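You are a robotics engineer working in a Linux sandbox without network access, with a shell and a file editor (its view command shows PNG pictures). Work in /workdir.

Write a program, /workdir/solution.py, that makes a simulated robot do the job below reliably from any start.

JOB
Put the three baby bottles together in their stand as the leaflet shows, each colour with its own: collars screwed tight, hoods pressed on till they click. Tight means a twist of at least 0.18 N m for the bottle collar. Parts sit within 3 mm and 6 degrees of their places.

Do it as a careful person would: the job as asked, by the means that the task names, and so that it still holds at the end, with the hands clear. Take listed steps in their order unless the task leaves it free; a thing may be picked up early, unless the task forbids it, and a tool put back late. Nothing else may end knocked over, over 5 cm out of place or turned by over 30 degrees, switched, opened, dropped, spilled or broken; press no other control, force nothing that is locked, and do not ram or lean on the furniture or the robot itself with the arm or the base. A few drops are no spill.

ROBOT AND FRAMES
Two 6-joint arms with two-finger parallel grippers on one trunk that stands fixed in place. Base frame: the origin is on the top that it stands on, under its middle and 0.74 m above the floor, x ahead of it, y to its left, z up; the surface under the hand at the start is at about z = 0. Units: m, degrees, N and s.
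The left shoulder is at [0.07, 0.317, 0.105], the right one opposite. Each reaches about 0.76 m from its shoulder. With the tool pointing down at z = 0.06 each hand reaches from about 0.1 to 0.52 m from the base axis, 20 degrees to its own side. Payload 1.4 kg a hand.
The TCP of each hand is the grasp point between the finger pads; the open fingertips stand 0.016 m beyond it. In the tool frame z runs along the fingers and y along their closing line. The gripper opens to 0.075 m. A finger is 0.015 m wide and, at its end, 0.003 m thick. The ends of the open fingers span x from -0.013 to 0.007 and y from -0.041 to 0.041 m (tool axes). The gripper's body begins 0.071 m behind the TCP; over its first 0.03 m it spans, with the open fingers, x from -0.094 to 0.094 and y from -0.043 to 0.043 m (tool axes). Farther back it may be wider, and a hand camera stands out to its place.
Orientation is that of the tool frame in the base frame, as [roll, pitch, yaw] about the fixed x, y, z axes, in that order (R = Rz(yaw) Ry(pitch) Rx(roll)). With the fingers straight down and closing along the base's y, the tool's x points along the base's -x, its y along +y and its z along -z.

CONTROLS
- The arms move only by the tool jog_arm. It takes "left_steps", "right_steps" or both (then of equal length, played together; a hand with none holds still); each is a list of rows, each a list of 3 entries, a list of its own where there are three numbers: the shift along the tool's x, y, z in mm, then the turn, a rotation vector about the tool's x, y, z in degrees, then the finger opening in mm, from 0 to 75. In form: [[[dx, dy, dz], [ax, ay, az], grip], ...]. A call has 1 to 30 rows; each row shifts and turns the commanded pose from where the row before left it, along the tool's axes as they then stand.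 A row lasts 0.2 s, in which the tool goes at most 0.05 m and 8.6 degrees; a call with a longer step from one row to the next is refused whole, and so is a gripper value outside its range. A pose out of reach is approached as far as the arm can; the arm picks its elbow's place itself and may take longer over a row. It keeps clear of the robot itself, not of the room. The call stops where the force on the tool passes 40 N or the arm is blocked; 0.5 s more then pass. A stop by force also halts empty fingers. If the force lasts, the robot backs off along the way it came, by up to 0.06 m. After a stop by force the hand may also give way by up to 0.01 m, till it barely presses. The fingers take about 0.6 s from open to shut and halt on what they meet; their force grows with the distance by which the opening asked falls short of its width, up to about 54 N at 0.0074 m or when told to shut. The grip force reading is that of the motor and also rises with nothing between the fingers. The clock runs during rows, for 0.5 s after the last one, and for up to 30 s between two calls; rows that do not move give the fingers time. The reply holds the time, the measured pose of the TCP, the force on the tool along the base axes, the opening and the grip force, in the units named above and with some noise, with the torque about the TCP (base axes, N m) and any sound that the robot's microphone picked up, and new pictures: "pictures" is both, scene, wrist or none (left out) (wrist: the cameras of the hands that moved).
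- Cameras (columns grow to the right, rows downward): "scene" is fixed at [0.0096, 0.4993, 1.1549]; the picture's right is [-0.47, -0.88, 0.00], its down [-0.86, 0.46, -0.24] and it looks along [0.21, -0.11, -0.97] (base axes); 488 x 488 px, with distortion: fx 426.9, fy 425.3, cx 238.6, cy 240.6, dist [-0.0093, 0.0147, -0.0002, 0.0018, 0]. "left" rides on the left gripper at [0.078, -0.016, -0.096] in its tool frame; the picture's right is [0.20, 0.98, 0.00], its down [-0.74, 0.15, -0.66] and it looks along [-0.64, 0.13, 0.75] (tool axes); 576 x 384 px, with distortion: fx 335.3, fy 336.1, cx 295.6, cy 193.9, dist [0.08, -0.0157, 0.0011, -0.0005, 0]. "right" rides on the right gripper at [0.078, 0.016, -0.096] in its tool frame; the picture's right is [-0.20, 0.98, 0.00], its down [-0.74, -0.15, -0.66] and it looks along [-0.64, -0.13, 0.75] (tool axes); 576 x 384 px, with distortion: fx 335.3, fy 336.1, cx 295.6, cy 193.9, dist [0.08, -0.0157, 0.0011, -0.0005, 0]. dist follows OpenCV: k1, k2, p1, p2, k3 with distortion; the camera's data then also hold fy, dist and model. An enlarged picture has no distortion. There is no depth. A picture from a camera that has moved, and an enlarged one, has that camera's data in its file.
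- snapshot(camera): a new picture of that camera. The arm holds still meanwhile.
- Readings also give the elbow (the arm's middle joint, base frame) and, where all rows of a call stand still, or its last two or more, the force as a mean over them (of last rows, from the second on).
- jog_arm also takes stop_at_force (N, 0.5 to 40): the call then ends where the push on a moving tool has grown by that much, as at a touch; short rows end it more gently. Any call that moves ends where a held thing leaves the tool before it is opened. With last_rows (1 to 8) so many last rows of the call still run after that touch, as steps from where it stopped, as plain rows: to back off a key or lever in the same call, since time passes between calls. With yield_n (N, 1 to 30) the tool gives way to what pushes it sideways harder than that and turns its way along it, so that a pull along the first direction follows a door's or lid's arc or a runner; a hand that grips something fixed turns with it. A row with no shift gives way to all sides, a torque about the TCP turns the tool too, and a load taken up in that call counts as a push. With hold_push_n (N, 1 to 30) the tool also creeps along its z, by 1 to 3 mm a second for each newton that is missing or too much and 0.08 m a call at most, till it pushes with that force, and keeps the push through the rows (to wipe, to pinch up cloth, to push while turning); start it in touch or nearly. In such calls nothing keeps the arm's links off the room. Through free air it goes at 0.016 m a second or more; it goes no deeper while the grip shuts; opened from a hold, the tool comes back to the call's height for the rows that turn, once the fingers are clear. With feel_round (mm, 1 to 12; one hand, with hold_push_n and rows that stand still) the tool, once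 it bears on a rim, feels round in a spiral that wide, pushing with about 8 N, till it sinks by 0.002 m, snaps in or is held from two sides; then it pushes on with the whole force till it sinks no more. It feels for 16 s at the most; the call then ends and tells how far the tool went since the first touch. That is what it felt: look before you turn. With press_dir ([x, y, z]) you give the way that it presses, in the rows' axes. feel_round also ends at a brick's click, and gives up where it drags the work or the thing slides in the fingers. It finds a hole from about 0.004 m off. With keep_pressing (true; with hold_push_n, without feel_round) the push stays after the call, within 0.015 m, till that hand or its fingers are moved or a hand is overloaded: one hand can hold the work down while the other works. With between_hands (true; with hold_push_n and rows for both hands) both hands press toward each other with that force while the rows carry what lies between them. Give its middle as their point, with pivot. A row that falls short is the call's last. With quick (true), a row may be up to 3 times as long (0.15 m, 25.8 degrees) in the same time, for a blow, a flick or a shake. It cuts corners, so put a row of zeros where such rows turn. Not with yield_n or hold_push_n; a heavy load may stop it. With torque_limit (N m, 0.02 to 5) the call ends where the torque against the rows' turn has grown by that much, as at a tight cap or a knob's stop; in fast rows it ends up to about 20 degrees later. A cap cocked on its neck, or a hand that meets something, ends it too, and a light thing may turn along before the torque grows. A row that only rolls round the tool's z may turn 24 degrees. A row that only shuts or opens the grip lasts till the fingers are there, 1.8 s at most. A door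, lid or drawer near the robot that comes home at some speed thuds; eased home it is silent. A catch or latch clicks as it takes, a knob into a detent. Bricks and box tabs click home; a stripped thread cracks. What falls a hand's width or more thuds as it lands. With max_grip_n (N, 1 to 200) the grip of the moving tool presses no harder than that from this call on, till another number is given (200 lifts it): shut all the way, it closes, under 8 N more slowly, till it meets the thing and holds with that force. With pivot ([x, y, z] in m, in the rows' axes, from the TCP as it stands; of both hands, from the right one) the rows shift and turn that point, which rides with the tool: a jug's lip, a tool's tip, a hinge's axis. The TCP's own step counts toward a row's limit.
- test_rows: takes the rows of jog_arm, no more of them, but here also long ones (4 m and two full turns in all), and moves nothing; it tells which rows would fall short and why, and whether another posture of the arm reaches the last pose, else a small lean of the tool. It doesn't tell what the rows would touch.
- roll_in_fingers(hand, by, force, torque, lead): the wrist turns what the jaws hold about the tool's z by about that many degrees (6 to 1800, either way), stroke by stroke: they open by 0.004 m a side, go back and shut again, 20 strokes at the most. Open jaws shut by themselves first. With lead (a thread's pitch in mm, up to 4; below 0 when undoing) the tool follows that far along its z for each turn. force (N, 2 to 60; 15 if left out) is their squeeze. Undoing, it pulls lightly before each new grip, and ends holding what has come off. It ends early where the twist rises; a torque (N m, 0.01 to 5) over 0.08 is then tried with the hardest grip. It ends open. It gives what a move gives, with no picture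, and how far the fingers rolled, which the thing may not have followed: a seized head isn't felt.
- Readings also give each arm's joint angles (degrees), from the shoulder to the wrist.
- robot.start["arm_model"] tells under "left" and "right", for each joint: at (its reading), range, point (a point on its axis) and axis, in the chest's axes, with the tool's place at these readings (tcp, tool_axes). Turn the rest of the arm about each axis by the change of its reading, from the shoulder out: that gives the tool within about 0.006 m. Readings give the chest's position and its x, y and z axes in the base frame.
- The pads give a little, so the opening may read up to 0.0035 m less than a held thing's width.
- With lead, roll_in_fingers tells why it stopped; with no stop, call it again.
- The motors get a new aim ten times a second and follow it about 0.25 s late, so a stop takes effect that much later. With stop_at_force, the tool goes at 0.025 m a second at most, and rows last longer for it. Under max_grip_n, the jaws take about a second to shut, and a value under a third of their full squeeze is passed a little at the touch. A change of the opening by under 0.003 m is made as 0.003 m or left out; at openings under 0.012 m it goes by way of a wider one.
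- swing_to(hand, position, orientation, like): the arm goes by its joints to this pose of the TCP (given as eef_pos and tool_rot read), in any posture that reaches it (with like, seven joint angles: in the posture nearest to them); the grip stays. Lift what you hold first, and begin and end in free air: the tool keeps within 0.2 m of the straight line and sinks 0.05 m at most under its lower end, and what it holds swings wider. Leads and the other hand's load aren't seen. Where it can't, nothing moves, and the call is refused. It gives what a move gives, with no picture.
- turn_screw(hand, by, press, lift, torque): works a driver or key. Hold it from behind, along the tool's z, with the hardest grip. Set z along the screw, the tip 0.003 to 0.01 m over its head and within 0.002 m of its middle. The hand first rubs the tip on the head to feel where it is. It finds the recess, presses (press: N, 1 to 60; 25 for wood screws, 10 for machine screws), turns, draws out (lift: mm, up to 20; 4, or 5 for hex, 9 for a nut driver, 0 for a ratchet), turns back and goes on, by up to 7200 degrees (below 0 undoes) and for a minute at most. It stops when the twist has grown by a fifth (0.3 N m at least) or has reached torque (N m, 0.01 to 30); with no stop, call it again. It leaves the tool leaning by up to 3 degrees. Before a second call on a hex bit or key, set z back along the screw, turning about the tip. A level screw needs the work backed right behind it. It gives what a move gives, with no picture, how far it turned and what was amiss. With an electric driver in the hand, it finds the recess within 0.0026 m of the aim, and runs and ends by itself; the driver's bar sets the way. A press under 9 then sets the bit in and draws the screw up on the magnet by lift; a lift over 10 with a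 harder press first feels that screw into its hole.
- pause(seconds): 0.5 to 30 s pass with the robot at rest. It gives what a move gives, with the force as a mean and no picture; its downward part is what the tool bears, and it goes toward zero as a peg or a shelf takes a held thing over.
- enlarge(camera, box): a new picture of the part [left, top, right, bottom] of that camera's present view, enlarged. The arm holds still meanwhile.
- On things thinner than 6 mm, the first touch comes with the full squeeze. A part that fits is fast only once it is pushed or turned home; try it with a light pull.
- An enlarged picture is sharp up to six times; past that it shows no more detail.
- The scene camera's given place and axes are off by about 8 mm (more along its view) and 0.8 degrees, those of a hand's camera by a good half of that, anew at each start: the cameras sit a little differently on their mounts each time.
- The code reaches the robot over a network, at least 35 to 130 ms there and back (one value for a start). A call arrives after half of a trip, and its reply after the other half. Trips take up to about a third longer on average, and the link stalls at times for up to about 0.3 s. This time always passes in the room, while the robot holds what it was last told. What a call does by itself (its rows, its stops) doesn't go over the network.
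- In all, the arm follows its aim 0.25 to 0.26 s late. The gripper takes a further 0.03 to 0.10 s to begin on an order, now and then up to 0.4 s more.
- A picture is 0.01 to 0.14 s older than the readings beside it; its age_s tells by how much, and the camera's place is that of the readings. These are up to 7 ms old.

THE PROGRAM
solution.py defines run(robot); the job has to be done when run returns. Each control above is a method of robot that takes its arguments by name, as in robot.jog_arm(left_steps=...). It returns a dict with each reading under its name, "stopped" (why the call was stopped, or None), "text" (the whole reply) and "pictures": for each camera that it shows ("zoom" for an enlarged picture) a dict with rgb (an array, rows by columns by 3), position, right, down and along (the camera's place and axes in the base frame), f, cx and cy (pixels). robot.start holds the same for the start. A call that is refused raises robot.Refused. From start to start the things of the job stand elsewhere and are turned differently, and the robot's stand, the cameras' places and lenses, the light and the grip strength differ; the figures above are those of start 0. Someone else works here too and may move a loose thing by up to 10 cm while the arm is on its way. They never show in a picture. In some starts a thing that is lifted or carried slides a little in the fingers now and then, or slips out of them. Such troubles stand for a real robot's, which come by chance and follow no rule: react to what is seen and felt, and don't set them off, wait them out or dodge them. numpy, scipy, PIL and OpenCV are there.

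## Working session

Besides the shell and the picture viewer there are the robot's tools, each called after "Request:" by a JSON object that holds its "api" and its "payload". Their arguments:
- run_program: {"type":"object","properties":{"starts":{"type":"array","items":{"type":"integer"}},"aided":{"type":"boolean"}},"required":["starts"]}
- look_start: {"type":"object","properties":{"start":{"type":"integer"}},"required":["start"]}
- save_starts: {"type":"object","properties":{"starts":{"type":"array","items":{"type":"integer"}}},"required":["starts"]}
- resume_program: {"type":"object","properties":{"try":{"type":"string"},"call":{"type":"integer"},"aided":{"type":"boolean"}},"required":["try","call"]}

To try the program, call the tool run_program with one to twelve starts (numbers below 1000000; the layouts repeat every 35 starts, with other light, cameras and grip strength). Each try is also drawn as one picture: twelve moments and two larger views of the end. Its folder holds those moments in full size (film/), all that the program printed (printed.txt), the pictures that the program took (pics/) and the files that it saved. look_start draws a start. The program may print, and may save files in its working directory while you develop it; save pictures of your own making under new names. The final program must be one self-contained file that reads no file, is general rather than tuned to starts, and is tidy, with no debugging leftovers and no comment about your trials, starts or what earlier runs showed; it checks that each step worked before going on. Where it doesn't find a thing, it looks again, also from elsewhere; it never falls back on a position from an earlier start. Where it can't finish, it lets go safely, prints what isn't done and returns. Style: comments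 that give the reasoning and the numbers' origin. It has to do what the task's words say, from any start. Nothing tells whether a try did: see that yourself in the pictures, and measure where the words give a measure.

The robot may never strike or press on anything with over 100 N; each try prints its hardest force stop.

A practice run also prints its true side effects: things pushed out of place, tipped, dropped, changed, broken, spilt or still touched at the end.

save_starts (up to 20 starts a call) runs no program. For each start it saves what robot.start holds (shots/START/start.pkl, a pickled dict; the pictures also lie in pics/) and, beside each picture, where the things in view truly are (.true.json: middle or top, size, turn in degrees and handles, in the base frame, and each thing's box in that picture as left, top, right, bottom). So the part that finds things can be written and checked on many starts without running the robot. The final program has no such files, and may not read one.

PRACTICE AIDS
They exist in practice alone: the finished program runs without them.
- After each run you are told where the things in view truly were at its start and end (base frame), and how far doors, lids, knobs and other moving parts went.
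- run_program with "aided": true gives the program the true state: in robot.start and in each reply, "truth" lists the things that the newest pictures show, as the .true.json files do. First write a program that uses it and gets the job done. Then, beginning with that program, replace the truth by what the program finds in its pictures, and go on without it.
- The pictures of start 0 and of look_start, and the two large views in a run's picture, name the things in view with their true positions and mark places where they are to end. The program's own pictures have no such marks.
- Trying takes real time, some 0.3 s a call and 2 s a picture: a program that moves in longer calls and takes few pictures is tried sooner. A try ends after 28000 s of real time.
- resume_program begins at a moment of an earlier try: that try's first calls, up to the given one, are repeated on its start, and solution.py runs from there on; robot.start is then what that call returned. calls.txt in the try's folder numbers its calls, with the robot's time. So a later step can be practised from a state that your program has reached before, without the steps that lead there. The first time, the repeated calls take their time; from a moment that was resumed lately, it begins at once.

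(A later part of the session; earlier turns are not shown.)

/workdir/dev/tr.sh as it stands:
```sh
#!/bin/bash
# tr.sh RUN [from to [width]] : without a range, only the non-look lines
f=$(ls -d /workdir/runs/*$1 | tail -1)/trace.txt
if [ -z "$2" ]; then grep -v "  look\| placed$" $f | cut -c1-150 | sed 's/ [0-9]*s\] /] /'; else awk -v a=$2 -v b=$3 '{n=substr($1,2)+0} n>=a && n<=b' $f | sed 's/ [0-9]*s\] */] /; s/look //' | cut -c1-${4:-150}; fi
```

Request:
{"api": "run_program", "payload": {"starts": [60,61,62,63,64,65,67,2069], "aided": true}}

```text
start 60: the program ran to its end; ended at 3692 s after 1566 calls; force stops 0; side effects: none; picture: runs/062_start60/film.png
truly, at the start (base frame, m): bottle stand middle [0.32, -0.088, 0.016], turned 27.0 degrees; baby bottle middle [0.329, 0.348, 0.063], turned 82.0 degrees; bottle vent middle [0.166, 0.093, 0.012], turned 142.0 degrees; bottle teat middle [0.016, 0.124, 0.019], turned 136.0 degrees; baby bottle middle [0.352, 0.179, 0.063], turned -123.0 degrees; bottle vent middle [0.505, 0.337, 0.017], turned -83.0 degrees; bottle teat middle [0.261, 0.208, 0.027], turned -75.0 degrees; baby bottle middle [0.234, 0.325, 0.063], turned -173.0 degrees; bottle vent middle [0.452, 0.145, 0.019], turned -3.0 degrees; bottle teat middle [0.495, 0.215, 0.024], turned 119.0 degrees; bottle collar middle [0.386, -0.53, 0.019], turned 43.0 degrees; teat hood middle [0.268, -0.382, 0.032], turned -97.0 degrees; bottle collar middle [0.254, -0.47, 0.022], turned 159.0 degrees; teat hood middle [0.453, -0.392, 0.032], turned 70.0 degrees; bottle collar middle [0.341, -0.269, 0.02], turned -127.0 degrees; teat hood middle [0.098, -0.489, 0.024], turned 9.0 degrees
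truly, at the end (base frame, m): bottle stand middle [0.32, -0.088, 0.016], turned 27.0 degrees; baby bottle middle [0.241, -0.128, 0.064], turned -77.0 degrees; baby bottle middle [0.321, -0.089, 0.064], turned -161.0 degrees; bottle vent middle [0.399, -0.049, 0.091], turned -34.0 degrees; baby bottle middle [0.399, -0.049, 0.064], turned 105.0 degrees; bottle teat middle [0.451, 0.107, 0.024], turned 158.0 degrees; bottle collar middle [0.241, -0.128, 0.126], turned 164.0 degrees; teat hood middle [0.268, -0.382, 0.032], turned -97.0 degrees; bottle collar middle [0.321, -0.089, 0.126], turned 149.0 degrees; bottle collar middle [0.451, 0.109, 0.02], turned -121.0 degrees; teat hood middle [0.098, -0.489, 0.024], turned 9.0 degrees; drip dish middle [0.045, 0.615, 0.023], turned -90.0 degrees; wooden knob middle [-0.042, 0.615, 0.028], turned -90.0 degrees; yellow towel middle [0.234, 0.646, 0.015], its own corners [[0.129, 0.519, 0.001], [0.32, 0.528, 0.002], [0.331, 0.769, 0.001], [0.138, 0.763, 0.001]], 33% lying open; drying board middle [0.005, 0.66, 0.004], turned -90.0 degrees; drip grid middle [0.045, 0.712, 0.017], turned -90.0 degrees
125 the left arm was stopped in row 2 (left hand): the held thing left the tool; the 
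352 the beige teat does not sit in its place
END [4.5, 4.0, 3.0] MB 235 troubles 23 calls 1566 robot 3692 wall 3478 cpu 817

start 61: the program ran to its end; ended at 1700 s after 891 calls; force stops 0; side effects: none; picture: runs/062_start61/film.png
truly, at the start (base frame, m): bottle stand middle [0.328, -0.014, 0.016], turned 39.0 degrees; baby bottle middle [0.352, 0.487, 0.026], turned 2.0 degrees; bottle vent middle [0.196, 0.304, 0.012], turned 176.0 degrees; bottle teat middle [0.094, 0.151, 0.019], turned -35.0 degrees; baby bottle middle [0.438, 0.361, 0.063], turned 122.0 degrees; bottle vent middle [0.352, 0.251, 0.02], turned -141.0 degrees; bottle teat middle [0.53, 0.175, 0.027], turned -167.0 degrees; baby bottle middle [0.266, 0.48, 0.026], turned -2.0 degrees; bottle vent middle [0.523, 0.287, 0.016], turned 81.0 degrees; bottle teat middle [0.458, 0.205, 0.027], turned 54.0 degrees; bottle collar middle [0.543, -0.348, 0.022], turned 179.0 degrees; teat hood middle [0.404, -0.315, 0.032], turned -123.0 degrees; bottle collar middle [0.239, -0.24, 0.019], turned 85.0 degrees; teat hood middle [0.326, -0.396, 0.032], turned 111.0 degrees; bottle collar middle [0.439, -0.238, 0.019], turned 173.0 degrees; teat hood middle [0.212, -0.363, 0.029], turned -101.0 degrees
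truly, at the end (base frame, m): bottle stand middle [0.329, -0.015, 0.016], turned 39.0 degrees; baby bottle middle [0.262, -0.071, 0.064], turned 172.0 degrees; baby bottle middle [0.33, -0.015, 0.064], turned 33.0 degrees; baby bottle middle [0.398, 0.041, 0.064], turned 113.0 degrees; bottle collar middle [0.262, -0.071, 0.12], turned 130.0 degrees; teat hood middle [0.262, -0.071, 0.15], turned -96.0 degrees; bottle collar middle [0.33, -0.015, 0.12], turned -22.0 degrees; teat hood middle [0.33, -0.015, 0.15], turned 141.0 degrees; bottle collar middle [0.398, 0.041, 0.12], turned 12.0 degrees; teat hood middle [0.398, 0.041, 0.15], turned -110.0 degrees; yellow towel middle [0.284, 0.695, 0.014], its own corners [[0.156, 0.568, 0.001], [0.37, 0.578, 0.002], [0.381, 0.819, 0.001], [0.188, 0.813, 0.001]], 34% lying open; drying board middle [0.384, -0.368, 0.004], turned -93.0 degrees; drying board middle [0.375, 0.285, 0.022], turned -90.0 degrees
312 the right arm was stopped in row 5 (right hand): the held thing left the tool; th
361 the grip on the beige teat failed at 13 mm
END [6.0, 6.0, 6.0] MB 238 troubles 7 calls 891 robot 1700 wall 2187 cpu 176

start 62: the program ran to its end; ended at 1766 s after 994 calls; force stops 0; side effects: none; picture: runs/062_start62/film.png
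truly, at the start (base frame, m): bottle stand middle [0.326, -0.14, 0.016], turned -20.0 degrees; baby bottle middle [0.359, 0.272, 0.063], turned 83.0 degrees; bottle vent middle [0.2, 0.074, 0.017], turned 90.0 degrees; bottle teat middle [0.159, 0.133, 0.019], turned -99.0 degrees; baby bottle middle [0.614, 0.176, 0.026], turned -91.0 degrees; bottle vent middle [0.388, 0.146, 0.02], turned -86.0 degrees; bottle teat middle [0.5, 0.316, 0.023], turned 94.0 degrees; baby bottle middle [0.226, 0.138, 0.063], turned 173.0 degrees; bottle vent middle [0.464, 0.191, 0.02], turned -51.0 degrees; bottle teat middle [0.446, 0.086, 0.027], turned 31.0 degrees; bottle collar middle [0.453, -0.431, 0.022], turned -48.0 degrees; teat hood middle [0.429, -0.539, 0.032], turned 47.0 degrees; bottle collar middle [0.282, -0.337, 0.022], turned -62.0 degrees; teat hood middle [0.551, -0.557, 0.028], turned 27.0 degrees; bottle collar middle [0.372, -0.331, 0.02], turned 117.0 degrees; teat hood middle [0.148, -0.443, 0.024], turned 106.0 degrees
truly, at the end (base frame, m): bottle stand middle [0.326, -0.14, 0.016], turned -20.0 degrees; baby bottle middle [0.244, -0.11, 0.064], turned -14.0 degrees; bottle vent middle [0.409, -0.169, 0.09], turned 5.0 degrees; bottle teat middle [0.409, -0.169, 0.146], turned 156.0 degrees; baby bottle middle [0.326, -0.139, 0.064], turned 124.0 degrees; bottle vent middle [0.243, -0.11, 0.09], turned -161.0 degrees; bottle teat middle [0.243, -0.11, 0.146], turned -55.0 degrees; baby bottle middle [0.409, -0.169, 0.064], turned 101.0 degrees; bottle vent middle [0.326, -0.139, 0.09], turned 6.0 degrees; bottle teat middle [0.326, -0.139, 0.146], turned 6.0 degrees; bottle collar middle [0.244, -0.11, 0.12], turned -101.0 degrees; teat hood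 middle [0.244, -0.11, 0.15], turned 107.0 degrees; bottle collar middle [0.326, -0.139, 0.12], turned 128.0 degrees; teat hood middle [0.326, -0.139, 0.15], turned 77.0 degrees; bottle collar middle [0.409, -0.17, 0.12], turned -58.0 degrees; teat hood middle [0.409, -0.17, 0.15], turned 60.0 degrees
134 the left arm was stopped in row 10 (left hand): the held thing left the tool; the
358 the left arm was stopped in row 14 (left hand): the held thing left the tool; the
END [6.0, 6.0, 6.0] MB 240 troubles 9 calls 994 robot 1766 wall 2152 cpu 190

start 63: the program ran to its end; ended at 1463 s after 823 calls; force stops 1, the hardest at 40 N; side effects: none; picture: runs/062_start63/film.png
truly, at the start (base frame, m): bottle stand middle [0.279, 0.203, 0.016], turned -174.0 degrees; baby bottle middle [0.25, 0.711, 0.063], turned 0.0 degrees; bottle vent middle [0.064, 0.676, 0.012], turned 92.0 degrees; bottle teat middle [0.134, 0.564, 0.027], turned -35.0 degrees; baby bottle middle [0.368, 0.7, 0.063], turned 17.0 degrees; bottle vent middle [0.227, 0.582, 0.02], turned 145.0 degrees; bottle teat middle [0.448, 0.532, 0.019], turned -101.0 degrees; baby bottle middle [0.15, 0.642, 0.063], turned -13.0 degrees; bottle vent middle [0.206, 0.477, 0.016], turned 90.0 degrees; bottle teat middle [0.325, 0.493, 0.027], turned 151.0 degrees; teat hood middle [0.284, -0.144, 0.032], turned 56.0 degrees; bottle collar middle [0.139, -0.176, 0.022], turned 12.0 degrees; teat hood middle [0.409, -0.109, 0.032], turned 50.0 degrees; bottle collar middle [0.276, -0.032, 0.022], turned 159.0 degrees; teat hood middle [0.105, -0.059, 0.032], turned -165.0 degrees; leaflet middle [0.565, 0.25, 0.133], turned -88.0 degrees
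truly, at the end (base frame, m): bottle stand middle [0.279, 0.203, 0.016], turned -174.0 degrees; baby bottle middle [0.367, 0.211, 0.064], turned -147.0 degrees; baby bottle middle [0.279, 0.204, 0.064], turned -130.0 degrees; bottle vent middle [0.279, 0.204, 0.09], turned -77.0 degrees; bottle collar middle [0.367, 0.211, 0.12], turned -151.0 degrees; teat hood middle [0.367, 0.211, 0.15], turned 106.0 degrees; bottle collar middle [0.279, 0.204, 0.12], turned -53.0 degrees; teat hood middle [0.279, 0.204, 0.15], turned 74.0 degrees; bottle collar middle [0.191, 0.194, 0.12], turned 33.0 degrees; teat hood middle [0.191, 0.194, 0.15], turned 43.0 degrees; drying board middle [0.264, 0.593, 0.022], turned -95.0 degrees
373 the pink collar is no longer where it was
402 the yellow collar does not sit in its place
END [6.0, 6.0, 6.0] MB 233 troubles 4 calls 823 robot 1463 wall 1957 cpu 132

start 64: the program ran to its end; ended at 1562 s after 896 calls; force stops 0; side effects: none; picture: runs/062_start64/film.png
truly, at the start (base frame, m): bottle stand middle [0.378, 0.036, 0.016], turned -4.0 degrees; baby bottle middle [0.375, 0.45, 0.063], turned -90.0 degrees; bottle vent middle [0.182, 0.323, 0.012], turned -134.0 degrees; bottle teat middle [0.174, 0.433, 0.019], turned 118.0 degrees; baby bottle middle [0.439, 0.287, 0.063], turned -126.0 degrees; bottle vent middle [0.375, 0.373, 0.05], turned -90.0 degrees; bottle teat middle [0.549, 0.33, 0.023], turned 72.0 degrees; baby bottle middle [0.302, 0.479, 0.063], turned 171.0 degrees; bottle vent middle [0.534, 0.405, 0.017], turned -161.0 degrees; bottle teat middle [0.521, 0.256, 0.024], turned -147.0 degrees; bottle collar middle [0.315, -0.195, 0.022], turned -79.0 degrees; teat hood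 middle [0.34, -0.348, 0.032], turned 61.0 degrees; teat hood middle [0.422, -0.276, 0.032], turned 92.0 degrees; bottle collar middle [0.471, -0.367, 0.022], turned -161.0 degrees; teat hood middle [0.256, -0.309, 0.032], turned 172.0 degrees; drying board middle [0.346, -0.253, 0.004], turned -99.0 degrees
truly, at the end (base frame, m): bottle stand middle [0.379, 0.037, 0.016], turned -4.0 degrees; baby bottle middle [0.291, 0.042, 0.064], turned -124.0 degrees; bottle vent middle [0.292, 0.043, 0.09], turned -49.0 degrees; bottle teat middle [0.38, 0.037, 0.146], turned 80.0 degrees; baby bottle middle [0.38, 0.037, 0.064], turned 176.0 degrees; bottle vent middle [0.467, 0.031, 0.09], turned -148.0 degrees; bottle teat middle [0.467, 0.031, 0.146], turned 22.0 degrees; baby bottle middle [0.467, 0.031, 0.064], turned 83.0 degrees; bottle vent middle [0.38, 0.037, 0.09], turned 30.0 degrees; bottle teat middle [0.291, 0.043, 0.146], turned -72.0 degrees; bottle collar middle [0.291, 0.042, 0.12], turned 177.0 degrees; teat hood middle [0.291, 0.042, 0.15], turned 122.0 degrees; bottle collar middle [0.38, 0.037, 0.12], turned -98.0 degrees; teat hood middle [0.38, 0.037, 0.15], turned 150.0 degrees; bottle collar middle [0.467, 0.031, 0.12], turned 114.0 degrees; teat hood middle [0.467, 0.031, 0.15], turned 124.0 degrees
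296 the left arm was stopped in row 5 (left hand): the held thing left the tool; the 
432 the pink collar does not sit in its place
END [6.0, 6.0, 6.0] MB 232 troubles 5 calls 896 robot 1562 wall 2043 cpu 132

start 65: the program ran to its end; ended at 1533 s after 896 calls; force stops 0; side effects: none; picture: runs/062_start65/film.png
truly, at the start (base frame, m): bottle stand middle [0.425, 0.161, 0.016], turned 54.0 degrees; baby bottle middle [0.401, 0.582, 0.063], turned 147.0 degrees; bottle vent middle [0.225, 0.418, 0.016], turned -77.0 degrees; bottle teat middle [0.079, 0.451, 0.019], turned 138.0 degrees; baby bottle middle [0.527, 0.578, 0.063], turned 23.0 degrees; bottle vent middle [0.317, 0.441, 0.02], turned 148.0 degrees; bottle teat middle [0.423, 0.371, 0.027], turned -95.0 degrees; baby bottle middle [0.259, 0.687, 0.026], turned 6.0 degrees; bottle vent middle [0.424, 0.5, 0.02], turned 162.0 degrees; bottle teat middle [0.512, 0.354, 0.024], turned 147.0 degrees; bottle collar middle [0.547, -0.094, 0.02], turned -153.0 degrees; teat hood middle [0.365, -0.062, 0.032], turned -158.0 degrees; bottle collar middle [0.268, -0.153, 0.022], turned -19.0 degrees; teat hood middle [0.438, -0.28, 0.029], turned 169.0 degrees; bottle collar middle [0.446, -0.118, 0.022], turned 120.0 degrees; teat hood middle [0.286, -0.262, 0.032], turned 175.0 degrees
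truly, at the end (base frame, m): bottle stand middle [0.426, 0.16, 0.016], turned 54.0 degrees; baby bottle middle [0.426, 0.16, 0.064], turned -50.0 degrees; baby bottle middle [0.478, 0.232, 0.064], turned -142.0 degrees; bottle collar middle [0.374, 0.089, 0.12], turned 144.0 degrees; teat hood middle [0.374, 0.089, 0.15], turned -128.0 degrees; bottle collar middle [0.426, 0.16, 0.12], turned -86.0 degrees; teat hood middle [0.426, 0.16, 0.15], turned -74.0 degrees; drying board middle [0.376, 0.486, 0.022], turned -90.0 degrees; drip dish middle [0.095, 0.865, 0.023], turned -90.0 degrees; wooden knob middle [0.008, 0.865, 0.028], turned -90.0 degrees
434 the pink collar does not sit in its place
448 the grip on the yellow collar failed at 0 mm
END [6.0, 6.0, 6.0] MB 228 troubles 5 calls 896 robot 1533 wall 1954 cpu 133

start 67: the program ran to its end; ended at 1411 s after 837 calls; force stops 0; side effects: none; picture: runs/062_start67/film.png
truly, at the start (base frame, m): bottle stand middle [0.406, 0.252, 0.016], turned 50.0 degrees; baby bottle middle [0.341, 0.601, 0.063], turned -114.0 degrees; bottle vent middle [0.228, 0.591, 0.016], turned -78.0 degrees; bottle teat middle [0.103, 0.585, 0.019], turned 147.0 degrees; baby bottle middle [0.615, 0.696, 0.026], turned 90.0 degrees; bottle vent middle [0.484, 0.494, 0.02], turned -66.0 degrees; bottle teat middle [0.341, 0.508, 0.027], turned 77.0 degrees; baby bottle middle [0.269, 0.38, 0.026], turned -7.0 degrees; bottle vent middle [0.513, 0.583, 0.02], turned -154.0 degrees; bottle teat middle [0.444, 0.67, 0.027], turned 109.0 degrees; bottle collar middle [0.467, -0.022, 0.022], turned 170.0 degrees; teat hood middle [0.473, -0.176, 0.028], turned 38.0 degrees; bottle collar middle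 [0.159, -0.048, 0.014], turned 65.0 degrees; teat hood middle [0.368, -0.16, 0.032], turned 19.0 degrees; teat hood middle [0.269, -0.166, 0.032], turned -164.0 degrees; drying board middle [0.375, 0.585, 0.022], turned -90.0 degrees
truly, at the end (base frame, m): bottle stand middle [0.407, 0.252, 0.016], turned 50.0 degrees; baby bottle middle [0.35, 0.185, 0.064], turned -158.0 degrees; baby bottle middle [0.408, 0.251, 0.064], turned -87.0 degrees; baby bottle middle [0.465, 0.319, 0.064], turned 29.0 degrees; bottle collar middle [0.35, 0.185, 0.12], turned 78.0 degrees; teat hood middle [0.35, 0.185, 0.15], turned 58.0 degrees; bottle collar middle [0.408, 0.251, 0.12], turned 23.0 degrees; teat hood middle [0.408, 0.251, 0.15], turned 74.0 degrees; bottle collar middle [0.465, 0.319, 0.12], turned 40.0 degrees; teat hood middle [0.465, 0.319, 0.15], turned -87.0 degrees; drying board middle [0.375, 0.585, 0.022], turned -90.0 degrees
402 the pink collar does not sit in its place
452 the pink collar does not come off its bottle
END [6.0, 6.0, 6.0] MB 236 troubles 4 calls 837 robot 1411 wall 1810 cpu 111

start 2069: the program ran to its end; ended at 1698 s after 948 calls; force stops 0; side effects: none; picture: runs/062_start2069/film.png
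truly, at the start (base frame, m): bottle stand middle [0.312, 0.228, 0.016], turned 19.0 degrees; baby bottle middle [0.622, 0.563, 0.026], turned 98.0 degrees; bottle vent middle [0.203, 0.614, 0.017], turned 90.0 degrees; bottle teat middle [0.111, 0.497, 0.019], turned -24.0 degrees; baby bottle middle [0.349, 0.788, 0.026], turned -173.0 degrees; bottle vent middle [0.305, 0.569, 0.02], turned 9.0 degrees; bottle teat middle [0.429, 0.683, 0.027], turned 124.0 degrees; baby bottle middle [0.254, 0.787, 0.026], turned -8.0 degrees; bottle vent middle [0.513, 0.469, 0.016], turned 38.0 degrees; bottle teat middle [0.413, 0.622, 0.027], turned -90.0 degrees; bottle collar middle [0.495, 0.075, 0.02], turned 41.0 degrees; teat hood middle [0.466, -0.18, 0.03], turned 60.0 degrees; bottle collar middle [0.209, 0.022, 0.02], turned -127.0 degrees; teat hood middle [0.347, -0.154, 0.032], turned 25.0 degrees; bottle collar middle [0.376, -0.048, 0.022], turned 113.0 degrees; teat hood middle [0.247, -0.162, 0.03], turned 89.0 degrees
truly, at the end (base frame, m): bottle stand middle [0.312, 0.229, 0.016], turned 19.0 degrees; baby bottle middle [0.229, 0.2, 0.064], turned 13.0 degrees; bottle vent middle [0.396, 0.257, 0.09], turned 77.0 degrees; baby bottle middle [0.313, 0.229, 0.064], turned 171.0 degrees; bottle vent middle [0.313, 0.228, 0.09], turned -41.0 degrees; baby bottle middle [0.396, 0.257, 0.064], turned 114.0 degrees; bottle collar middle [0.229, 0.2, 0.12], turned -72.0 degrees; teat hood middle [0.229, 0.2, 0.15], turned -171.0 degrees; bottle collar middle [0.313, 0.229, 0.12], turned 4.0 degrees; teat hood middle [0.313, 0.229, 0.15], turned 24.0 degrees; bottle collar middle [0.396, 0.257, 0.12], turned 15.0 degrees; teat hood middle [0.396, 0.257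, 0.15], turned -152.0 degrees; drying board middle [0.379, 0.586, 0.022], turned -89.0 degrees
467 the green collar does not sit in its place
499 the pink collar does not sit in its place
END [6.0, 6.0, 6.0] MB 237 troubles 4 calls 948 robot 1698 wall 2263 cpu 155
```

```bash
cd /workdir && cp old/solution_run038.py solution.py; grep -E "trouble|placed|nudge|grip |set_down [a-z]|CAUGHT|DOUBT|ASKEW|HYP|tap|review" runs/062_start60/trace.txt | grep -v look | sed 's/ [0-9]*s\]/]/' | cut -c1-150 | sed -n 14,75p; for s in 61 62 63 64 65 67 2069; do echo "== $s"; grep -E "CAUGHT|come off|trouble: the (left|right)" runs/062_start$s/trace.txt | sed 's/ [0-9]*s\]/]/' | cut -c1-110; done
```

```text
[259] grip beige teat [0.26 0.21 0.02] axis [ 0.02 -0.    1.  ] right lean 40 h 31 q [ 61.  50.  57.  49. -34. -49.] 0.4s
[284] beige teat placed
[287] grip beige teat [0.01 0.12 0.02] axis [ 0.02 -0.    1.  ] left lean 50 h 31 q [-142.  -23.  149.   55.  -49.  -91.] 0.2s
[352] trouble: the beige teat does not sit in its place
[356] grip beige teat [0.49 0.21 0.01] axis [ 0.35 -0.    0.94] left lean 30 h 31 q [-10.  39.  71.  60.  -2.  -9.] 0.1s
[378] beige teat placed
[394] nudge beige teat [ 0.15 -0.08  0.02] axis [-0.72  0.6  -0.34] left from [ 0.13 -0.11  0.03] to [ 0.17 -0.07  0.03] z [-0.31 -0.23 -0.92] 0.8s
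[409] nudge beige teat [ 0.17 -0.06  0.02] axis [-0.84  0.42 -0.34] right from [ 0.14 -0.08  0.03] to [ 0.18 -0.05  0.03] z [-0.01  0.25 -0.97] 0.7s
[423] grip beige teat [ 0.18 -0.04  0.02] axis [-0.94 -0.08 -0.34] left lean 120 h 31 q [-77.  21. 104.  57.  10.  98.] 0.7s
[436] set_down beige teat
[446] grip beige teat [ 0.21 -0.03  0.02] axis [-0.94  0.02 -0.34] left lean 95 h 31 q [-84.  26. 103.  59. -16.  95.] 1.6s
[455] set_down beige teat
[464] grip beige teat [0.33 0.04 0.01] axis [0.02 0.   1.  ] right lean 25 h 31 q [52. 27. 93. 36.  2.  6.] 0.3s
[485] beige teat placed
[487] grip green collar [ 0.25 -0.47  0.02] axis [0.02 0.   1.  ] right lean 20 h 14 q [ -44.    3.  124.   57.  -19. -100.] 0.3s
[502] ASKEW ('collar', 'green') [ 4.4 -1.8  0. ]
[508] green collar placed
[510] grip pink collar [ 0.38 -0.53  0.02] axis [ 0.03 -0.22  0.98] right lean 25 h 14 q [-35.  29.  92.  51.   9.  47.] 0.2s
[529] DOUBT ('collar', 'pink')
[530] trouble: the pink collar does not sit in its place
[533] grip yellow collar [ 0.34 -0.27  0.02] axis [0.   0.27 0.96] right lean 25 h 14 q [ 10.   7. 120.  51.  -9. -80.] 0.3s
[548] ASKEW ('collar', 'yellow') [-4.  5.  0.]
[558] trouble: the yellow collar does not sit in its place
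[562] grip pink collar [ 0.24 -0.13  0.13] axis [ 0.02 -0.01  1.  ] right lean 10 h 13 q [ 43.  -4. 106.  68.   1.  12.] 10.2s
[571] CAUGHT? pink collar lean 11 lift 14.9 true [15.0]
[574] trouble: the pink collar does not come off its bottle
[575] review beige teat  [ 0.39 -0.05  0.01]
[587] review blue vent done [ 0.39 -0.05  0.01]
[651] trouble: no beige teat found
[718] trouble: no beige teat found
[783] trouble: no beige teat found
[847] trouble: no beige teat found
[912] trouble: no beige teat found
[976] trouble: no beige teat found
[1041] trouble: no beige teat found
[1105] trouble: no beige teat found
[1171] trouble: no beige teat found
[1236] trouble: no beige teat found
[1302] trouble: no beige teat found
[1369] trouble: no beige teat found
[1433] trouble: no beige teat found
[1497] trouble: no beige teat found
[1564] trouble: no beige teat found
== 61
[312] trouble: the right arm was stopped in row 5 (right hand): the held thing left the tool; the commanded po
[486] CAUGHT? pink collar lean 37 lift 16.4 true [0.0]
[517] CAUGHT? yellow collar lean 21 lift 15.5 true [16.0]
[520] trouble: the yellow collar does not come off its bottle
== 62
[134] trouble: the left arm was stopped in row 10 (left hand): the held thing left the tool; the commanded pos
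[358] trouble: the left arm was stopped in row 14 (left hand): the held thing left the tool; the commanded pos
[371] trouble: the right arm was stopped in row 4 (right hand): the held thing left the tool; the commanded po
[509] CAUGHT? yellow collar lean 11 lift 15.9 true [16.0]
[512] trouble: the yellow collar does not come off its bottle
[798] trouble: the right arm was stopped in row 5 (right hand): the held thing left the tool; the commanded po
== 63
[436] CAUGHT? yellow collar lean 10 lift 15.6 true [16.0]
[440] trouble: the yellow collar does not come off its bottle
== 64
[296] trouble: the left arm was stopped in row 5 (left hand): the held thing left the tool; the commanded pose
[445] trouble: the right arm was stopped in row 7 (right hand): the held thing left the tool; the commanded po
[462] CAUGHT? pink collar lean 21 lift 12.7 true [13.0]
[465] trouble: the pink collar does not come off its bottle
== 65
[465] CAUGHT? pink collar lean 16 lift 14.5 true [14.0]
[468] trouble: the pink collar does not come off its bottle
[526] CAUGHT? yellow collar lean 45 lift 16.4 true [0.0]
== 67
[449] CAUGHT? pink collar lean 11 lift 13.6 true [13.0]
[452] trouble: the pink collar does not come off its bottle
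== 2069
[536] CAUGHT? green collar lean 11 lift 14.4 true [15.0]
[539] trouble: the green collar does not come off its bottle
[554] CAUGHT? pink collar lean 5 lift 15.1 true [0.0]
```

```bash
cd /workdir && sh dev/tr.sh 062_start60 548 600 210 | cut -c1-210 | head -40; sh dev/tr.sh 062_start60 296 353 170 | head -40; python3 dev/lk.py 062_start60 547 554 556 558 560 585 -n 3
```

```text
[548] r  watch<line_up yc*83/8 e(-3.2,-2.6,-1.4) t0/2 yb68/6 bt93/3 e(-2.4,-2.1,-2.2) t2/0
[548] ASKEW ('collar', 'yellow') [-4.  5.  0.]
[551] let_go off [-4.29  4.91 17.41] F [ 1.1 -0.1  2.9] stopped in row 3 (right hand): the force on the to
[554] r  sitting<sit_ yc0/4! bt45/4? +yellow collar[0.44 0.11 0.02]
[556] r  inspect<sitting yr68/4 gc80/4 yc3/8! yc79/9 gb51/4 yb78/9 bt54/5?
[558] r  inspect<sitting yr70/5 gr73/6 gc80/3 yc76/6 yc1/8! gb59/10 yb57/10 bt31/4? -yellow collar
[558] sits: gone
[558] trouble: the yellow collar does not sit in its place
[560] r  sitting<sit_ yr70/5 gr73/6 yc75/5 gb62/10 yb57/10 bt44/8!
[562] r  inspect<sitting pr84/6 gr79/3 ph92/5 gc85/9 pc82/9 e(-1.1,-2.3,2.0) t1/0 yc82/5 gb70/5 pb81/10 yb72/4 bt78/6 bt42/10!
[562] sits False [0.3  0.13 0.24] tilt 1.1
[562] grip pink collar [ 0.24 -0.13  0.13] axis [ 0.02 -0.01  1.  ] right lean 10 h 13 q [ 43.  -4. 106.  68.   1.  12.] 10.2s
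[564] r  check<pick gc82/9 pc78/8 e(-1.2,-2.3,2.1) t1/0 gb59/4 bt76/4 e(-0.9,-2.3,1.1) t1/0 bt58/10!
[567] r  check<pick pr61/3 gc83/8 pc79/9 e(-1.2,-2.2,2.1) t1/0 yc86/3 pb64/10 bt85/5 e(-0.8,-2.3,1.1) t1/0 bt55/3?
[571] r  try_lift<hc_ pc*80/8 e(-1.3,-2.8,1.3) t2/0 gc75/6 pb71/10 bt79/6 e(0.1,-1.4,0.5) t1/0 bt46/6?
[571] CAUGHT? pink collar lean 11 lift 14.9 true [15.0]
[572] let_go off [-1.69  0.01 -0.47] F [1.6 1.2 5.8] 
[574] trouble: the pink collar does not come off its bottle
[575] review beige teat  [ 0.39 -0.05  0.01]
[583] r  inspect<review pr50/5? gr71/3 gc75/8 yc74/10 pc67/9 e(-1.3,-2.3,2.8) t1/0 gb62/10 pb49/3? yb70/4 bt52/8!
[585] r  inspect<review pr67/6 yr85/4 gr76/5 gh89/6 ph89/3 gc85/7 pc72/8 e(-1.4,-2.2,2.7) t1/0 gb52/10 pb59/10 yb78/7 bt66/4? e(-0.1,-2.4,1.8) t1/0 bt51/10!
[587] r  inspect<review pr63/5 yr67/6 gr64/5 gc77/7 pc69/6 e(-1.0,-2.2,2.2) t1/0 gb45/6? pb65/7 yb55/9 bt60/10!
[587] review blue vent done [ 0.39 -0.05  0.01]
[588] r  sitting<sit_ pr58/5 yr69/6 gr54/5 bv88/3 gc76/7 pc72/6 gb45/6? pb64/7 yb57/9 bt60/10! -beige teat
[588] sits: gone
[590] r  find bv100/10 gc74/5 yc65/3 pc86/3 pb64/7
[592] r  find yr68/6 gr69/5 bv89/8 gc75/5 pc83/7 gb53/5 pb51/5 yb36/10?
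[594] r  find pr81/6 yr67/6 gr76/6 gh86/4 gc83/4 gb61/10 pb75/9 yb68/8
[596] r  find gh93/3 gc84/5 yc82/8 pc80/7 gb68/3 pb57/4 bt87/5 e(-0.7,-2.6,1.6) t1/0
[598] r  find yr84/6 gr80/4 bv97/3 gc82/9 yc71/5 pc78/6 gb72/10 yb70/10 bt82/5 e(-0.7,-2.7,1.5) t1/0 +yellow bottle[0.44 0.08 0.03]
[600] r  find yr86/5 gr88/5 gc83/8 pc81/3 gb80/10 yb78/8 bt84/4 e(-0.7,-2.6,1.5) t1/0 yb9/9! -yellow bottle
[298] l  watch bt*57/9 e(-4.5,-2.2,11.0) t7/2 yr73/5 gr72/5 bv83/3 gb78/9 pb55/3 yb77/10
[298] put beige teat lean 42 open 0.0101 q [-68.  12.  90.  35.  -1.  -6.]
[300] l  watch<line_up bt*59/10 e(0.4,-0.4,3.2) t2/8 gh44/3? yc93/3 ph95/10 gc81/8 pc74/10 bv93/3 e(-0.6,-2.3,0.1) t1/0 bt92/10
[302] l  watch<line_up bt*52/10 e(0.2,-0.7,3.3) t4/7 gh51/4 ph94/10 gc77/8 pc73/10 yh91/3 bv84/4 e(-0.6,-2.1,0.1) t1/0 bt92/10
[304] l  watch<line_up bt*68/9 e(0.1,-1.0,1.1) t10/6 gh57/5 ph95/10 gc81/8 pc69/10 yh90/3 bv86/4 e(-0.6,-1.9,0.2) t1/0 bt92/10
[306] l  watch<line_up bt*60/9 e(0.3,0.4,2.8) t14/4 gh49/3? ph90/5 gc59/4 pc69/10 bv76/3 e(-0.6,-1.8,0.2) t1/0 bt91/9
[310] l  watch<line_up bt*70/10 e(-0.6,0.1,2.6) t11/5 gh87/4 ph95/10 gc82/8 pc75/10 yh94/4 gb79/3 bt90/10
[313] l  watch<line_up bt*59/10 e(-0.2,-0.3,4.1) t7/6 gh65/3 ph95/8 gc73/7 pc63/10 gb86/3 bt93/10
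[317] l  watch<line_up bt*55/10 e(-0.6,-0.4,4.4) t2/6 ph94/10 gc72/7 pc70/10 bt91/10
[320] l  watch<line_up bt*57/10 e(-0.2,-0.4,3.5) t6/5 ph94/10 gc70/8 pc66/10 bt93/10
[327] l  watch<line_up bt*49/9! e(1.1,-3.1,4.7) t3/2 ph92/7 gc71/7 pc67/10 bv57/3 e(-1.2,-1.8,0.2) t1/0 bt93/10
[328] l  watch<line_up bt*68/10 e(-1.5,2.2,1.3) t7/2 ph94/7 gc70/7 pc69/10 bt93/10
[331] l  watch<line_up bt*50/10! e(1.1,-2.8,4.6) t9/6 ph91/3 pc75/10 bv60/3 e(-1.0,-1.6,0.2) t1/0 bt92/9
[332] l  watch<line_up bt*69/9 e(0.7,-3.3,0.6) t8/6 ph92/3 pc75/10 bv61/3 e(-0.9,-1.6,0.2) t1/0 bt93/9
[335] l  watch<line_up bt*62/10 e(1.0,-2.2,1.9) t8/7 ph92/5 gc61/4 pc73/10 bt95/10
[338] l  watch<line_up bt*54/9 e(0.7,-1.8,2.8) t11/1 ph92/6 gc62/5 pc67/10 bt93/10
[342] let_go off [ 1.41 -3.42  3.1 ] F [-0.9 -1.4  6.4] 
[345] l  sitting<sit_ gh94/10 ph95/10 gc78/8 yh90/3 bt93/7 bt61/3?
[349] r  inspect<sitting pr69/5 yr86/4 gr80/6 bv57/3 e(-1.1,-0.9,0.2) t1/0 bv94/5 bt86/10 gb52/10 pb60/10 yb80/7 bt73/10 bt63/10!
[352] r  inspect<sitting pr69/5 gr78/6 yc86/10 bv72/3 e(-1.2,-1.1,0.2) t1/0 gb59/9 pb45/10? bt87/4 bt40/10! -beige teat
[352] sits: gone
[352] trouble: the beige teat does not sit in its place
```

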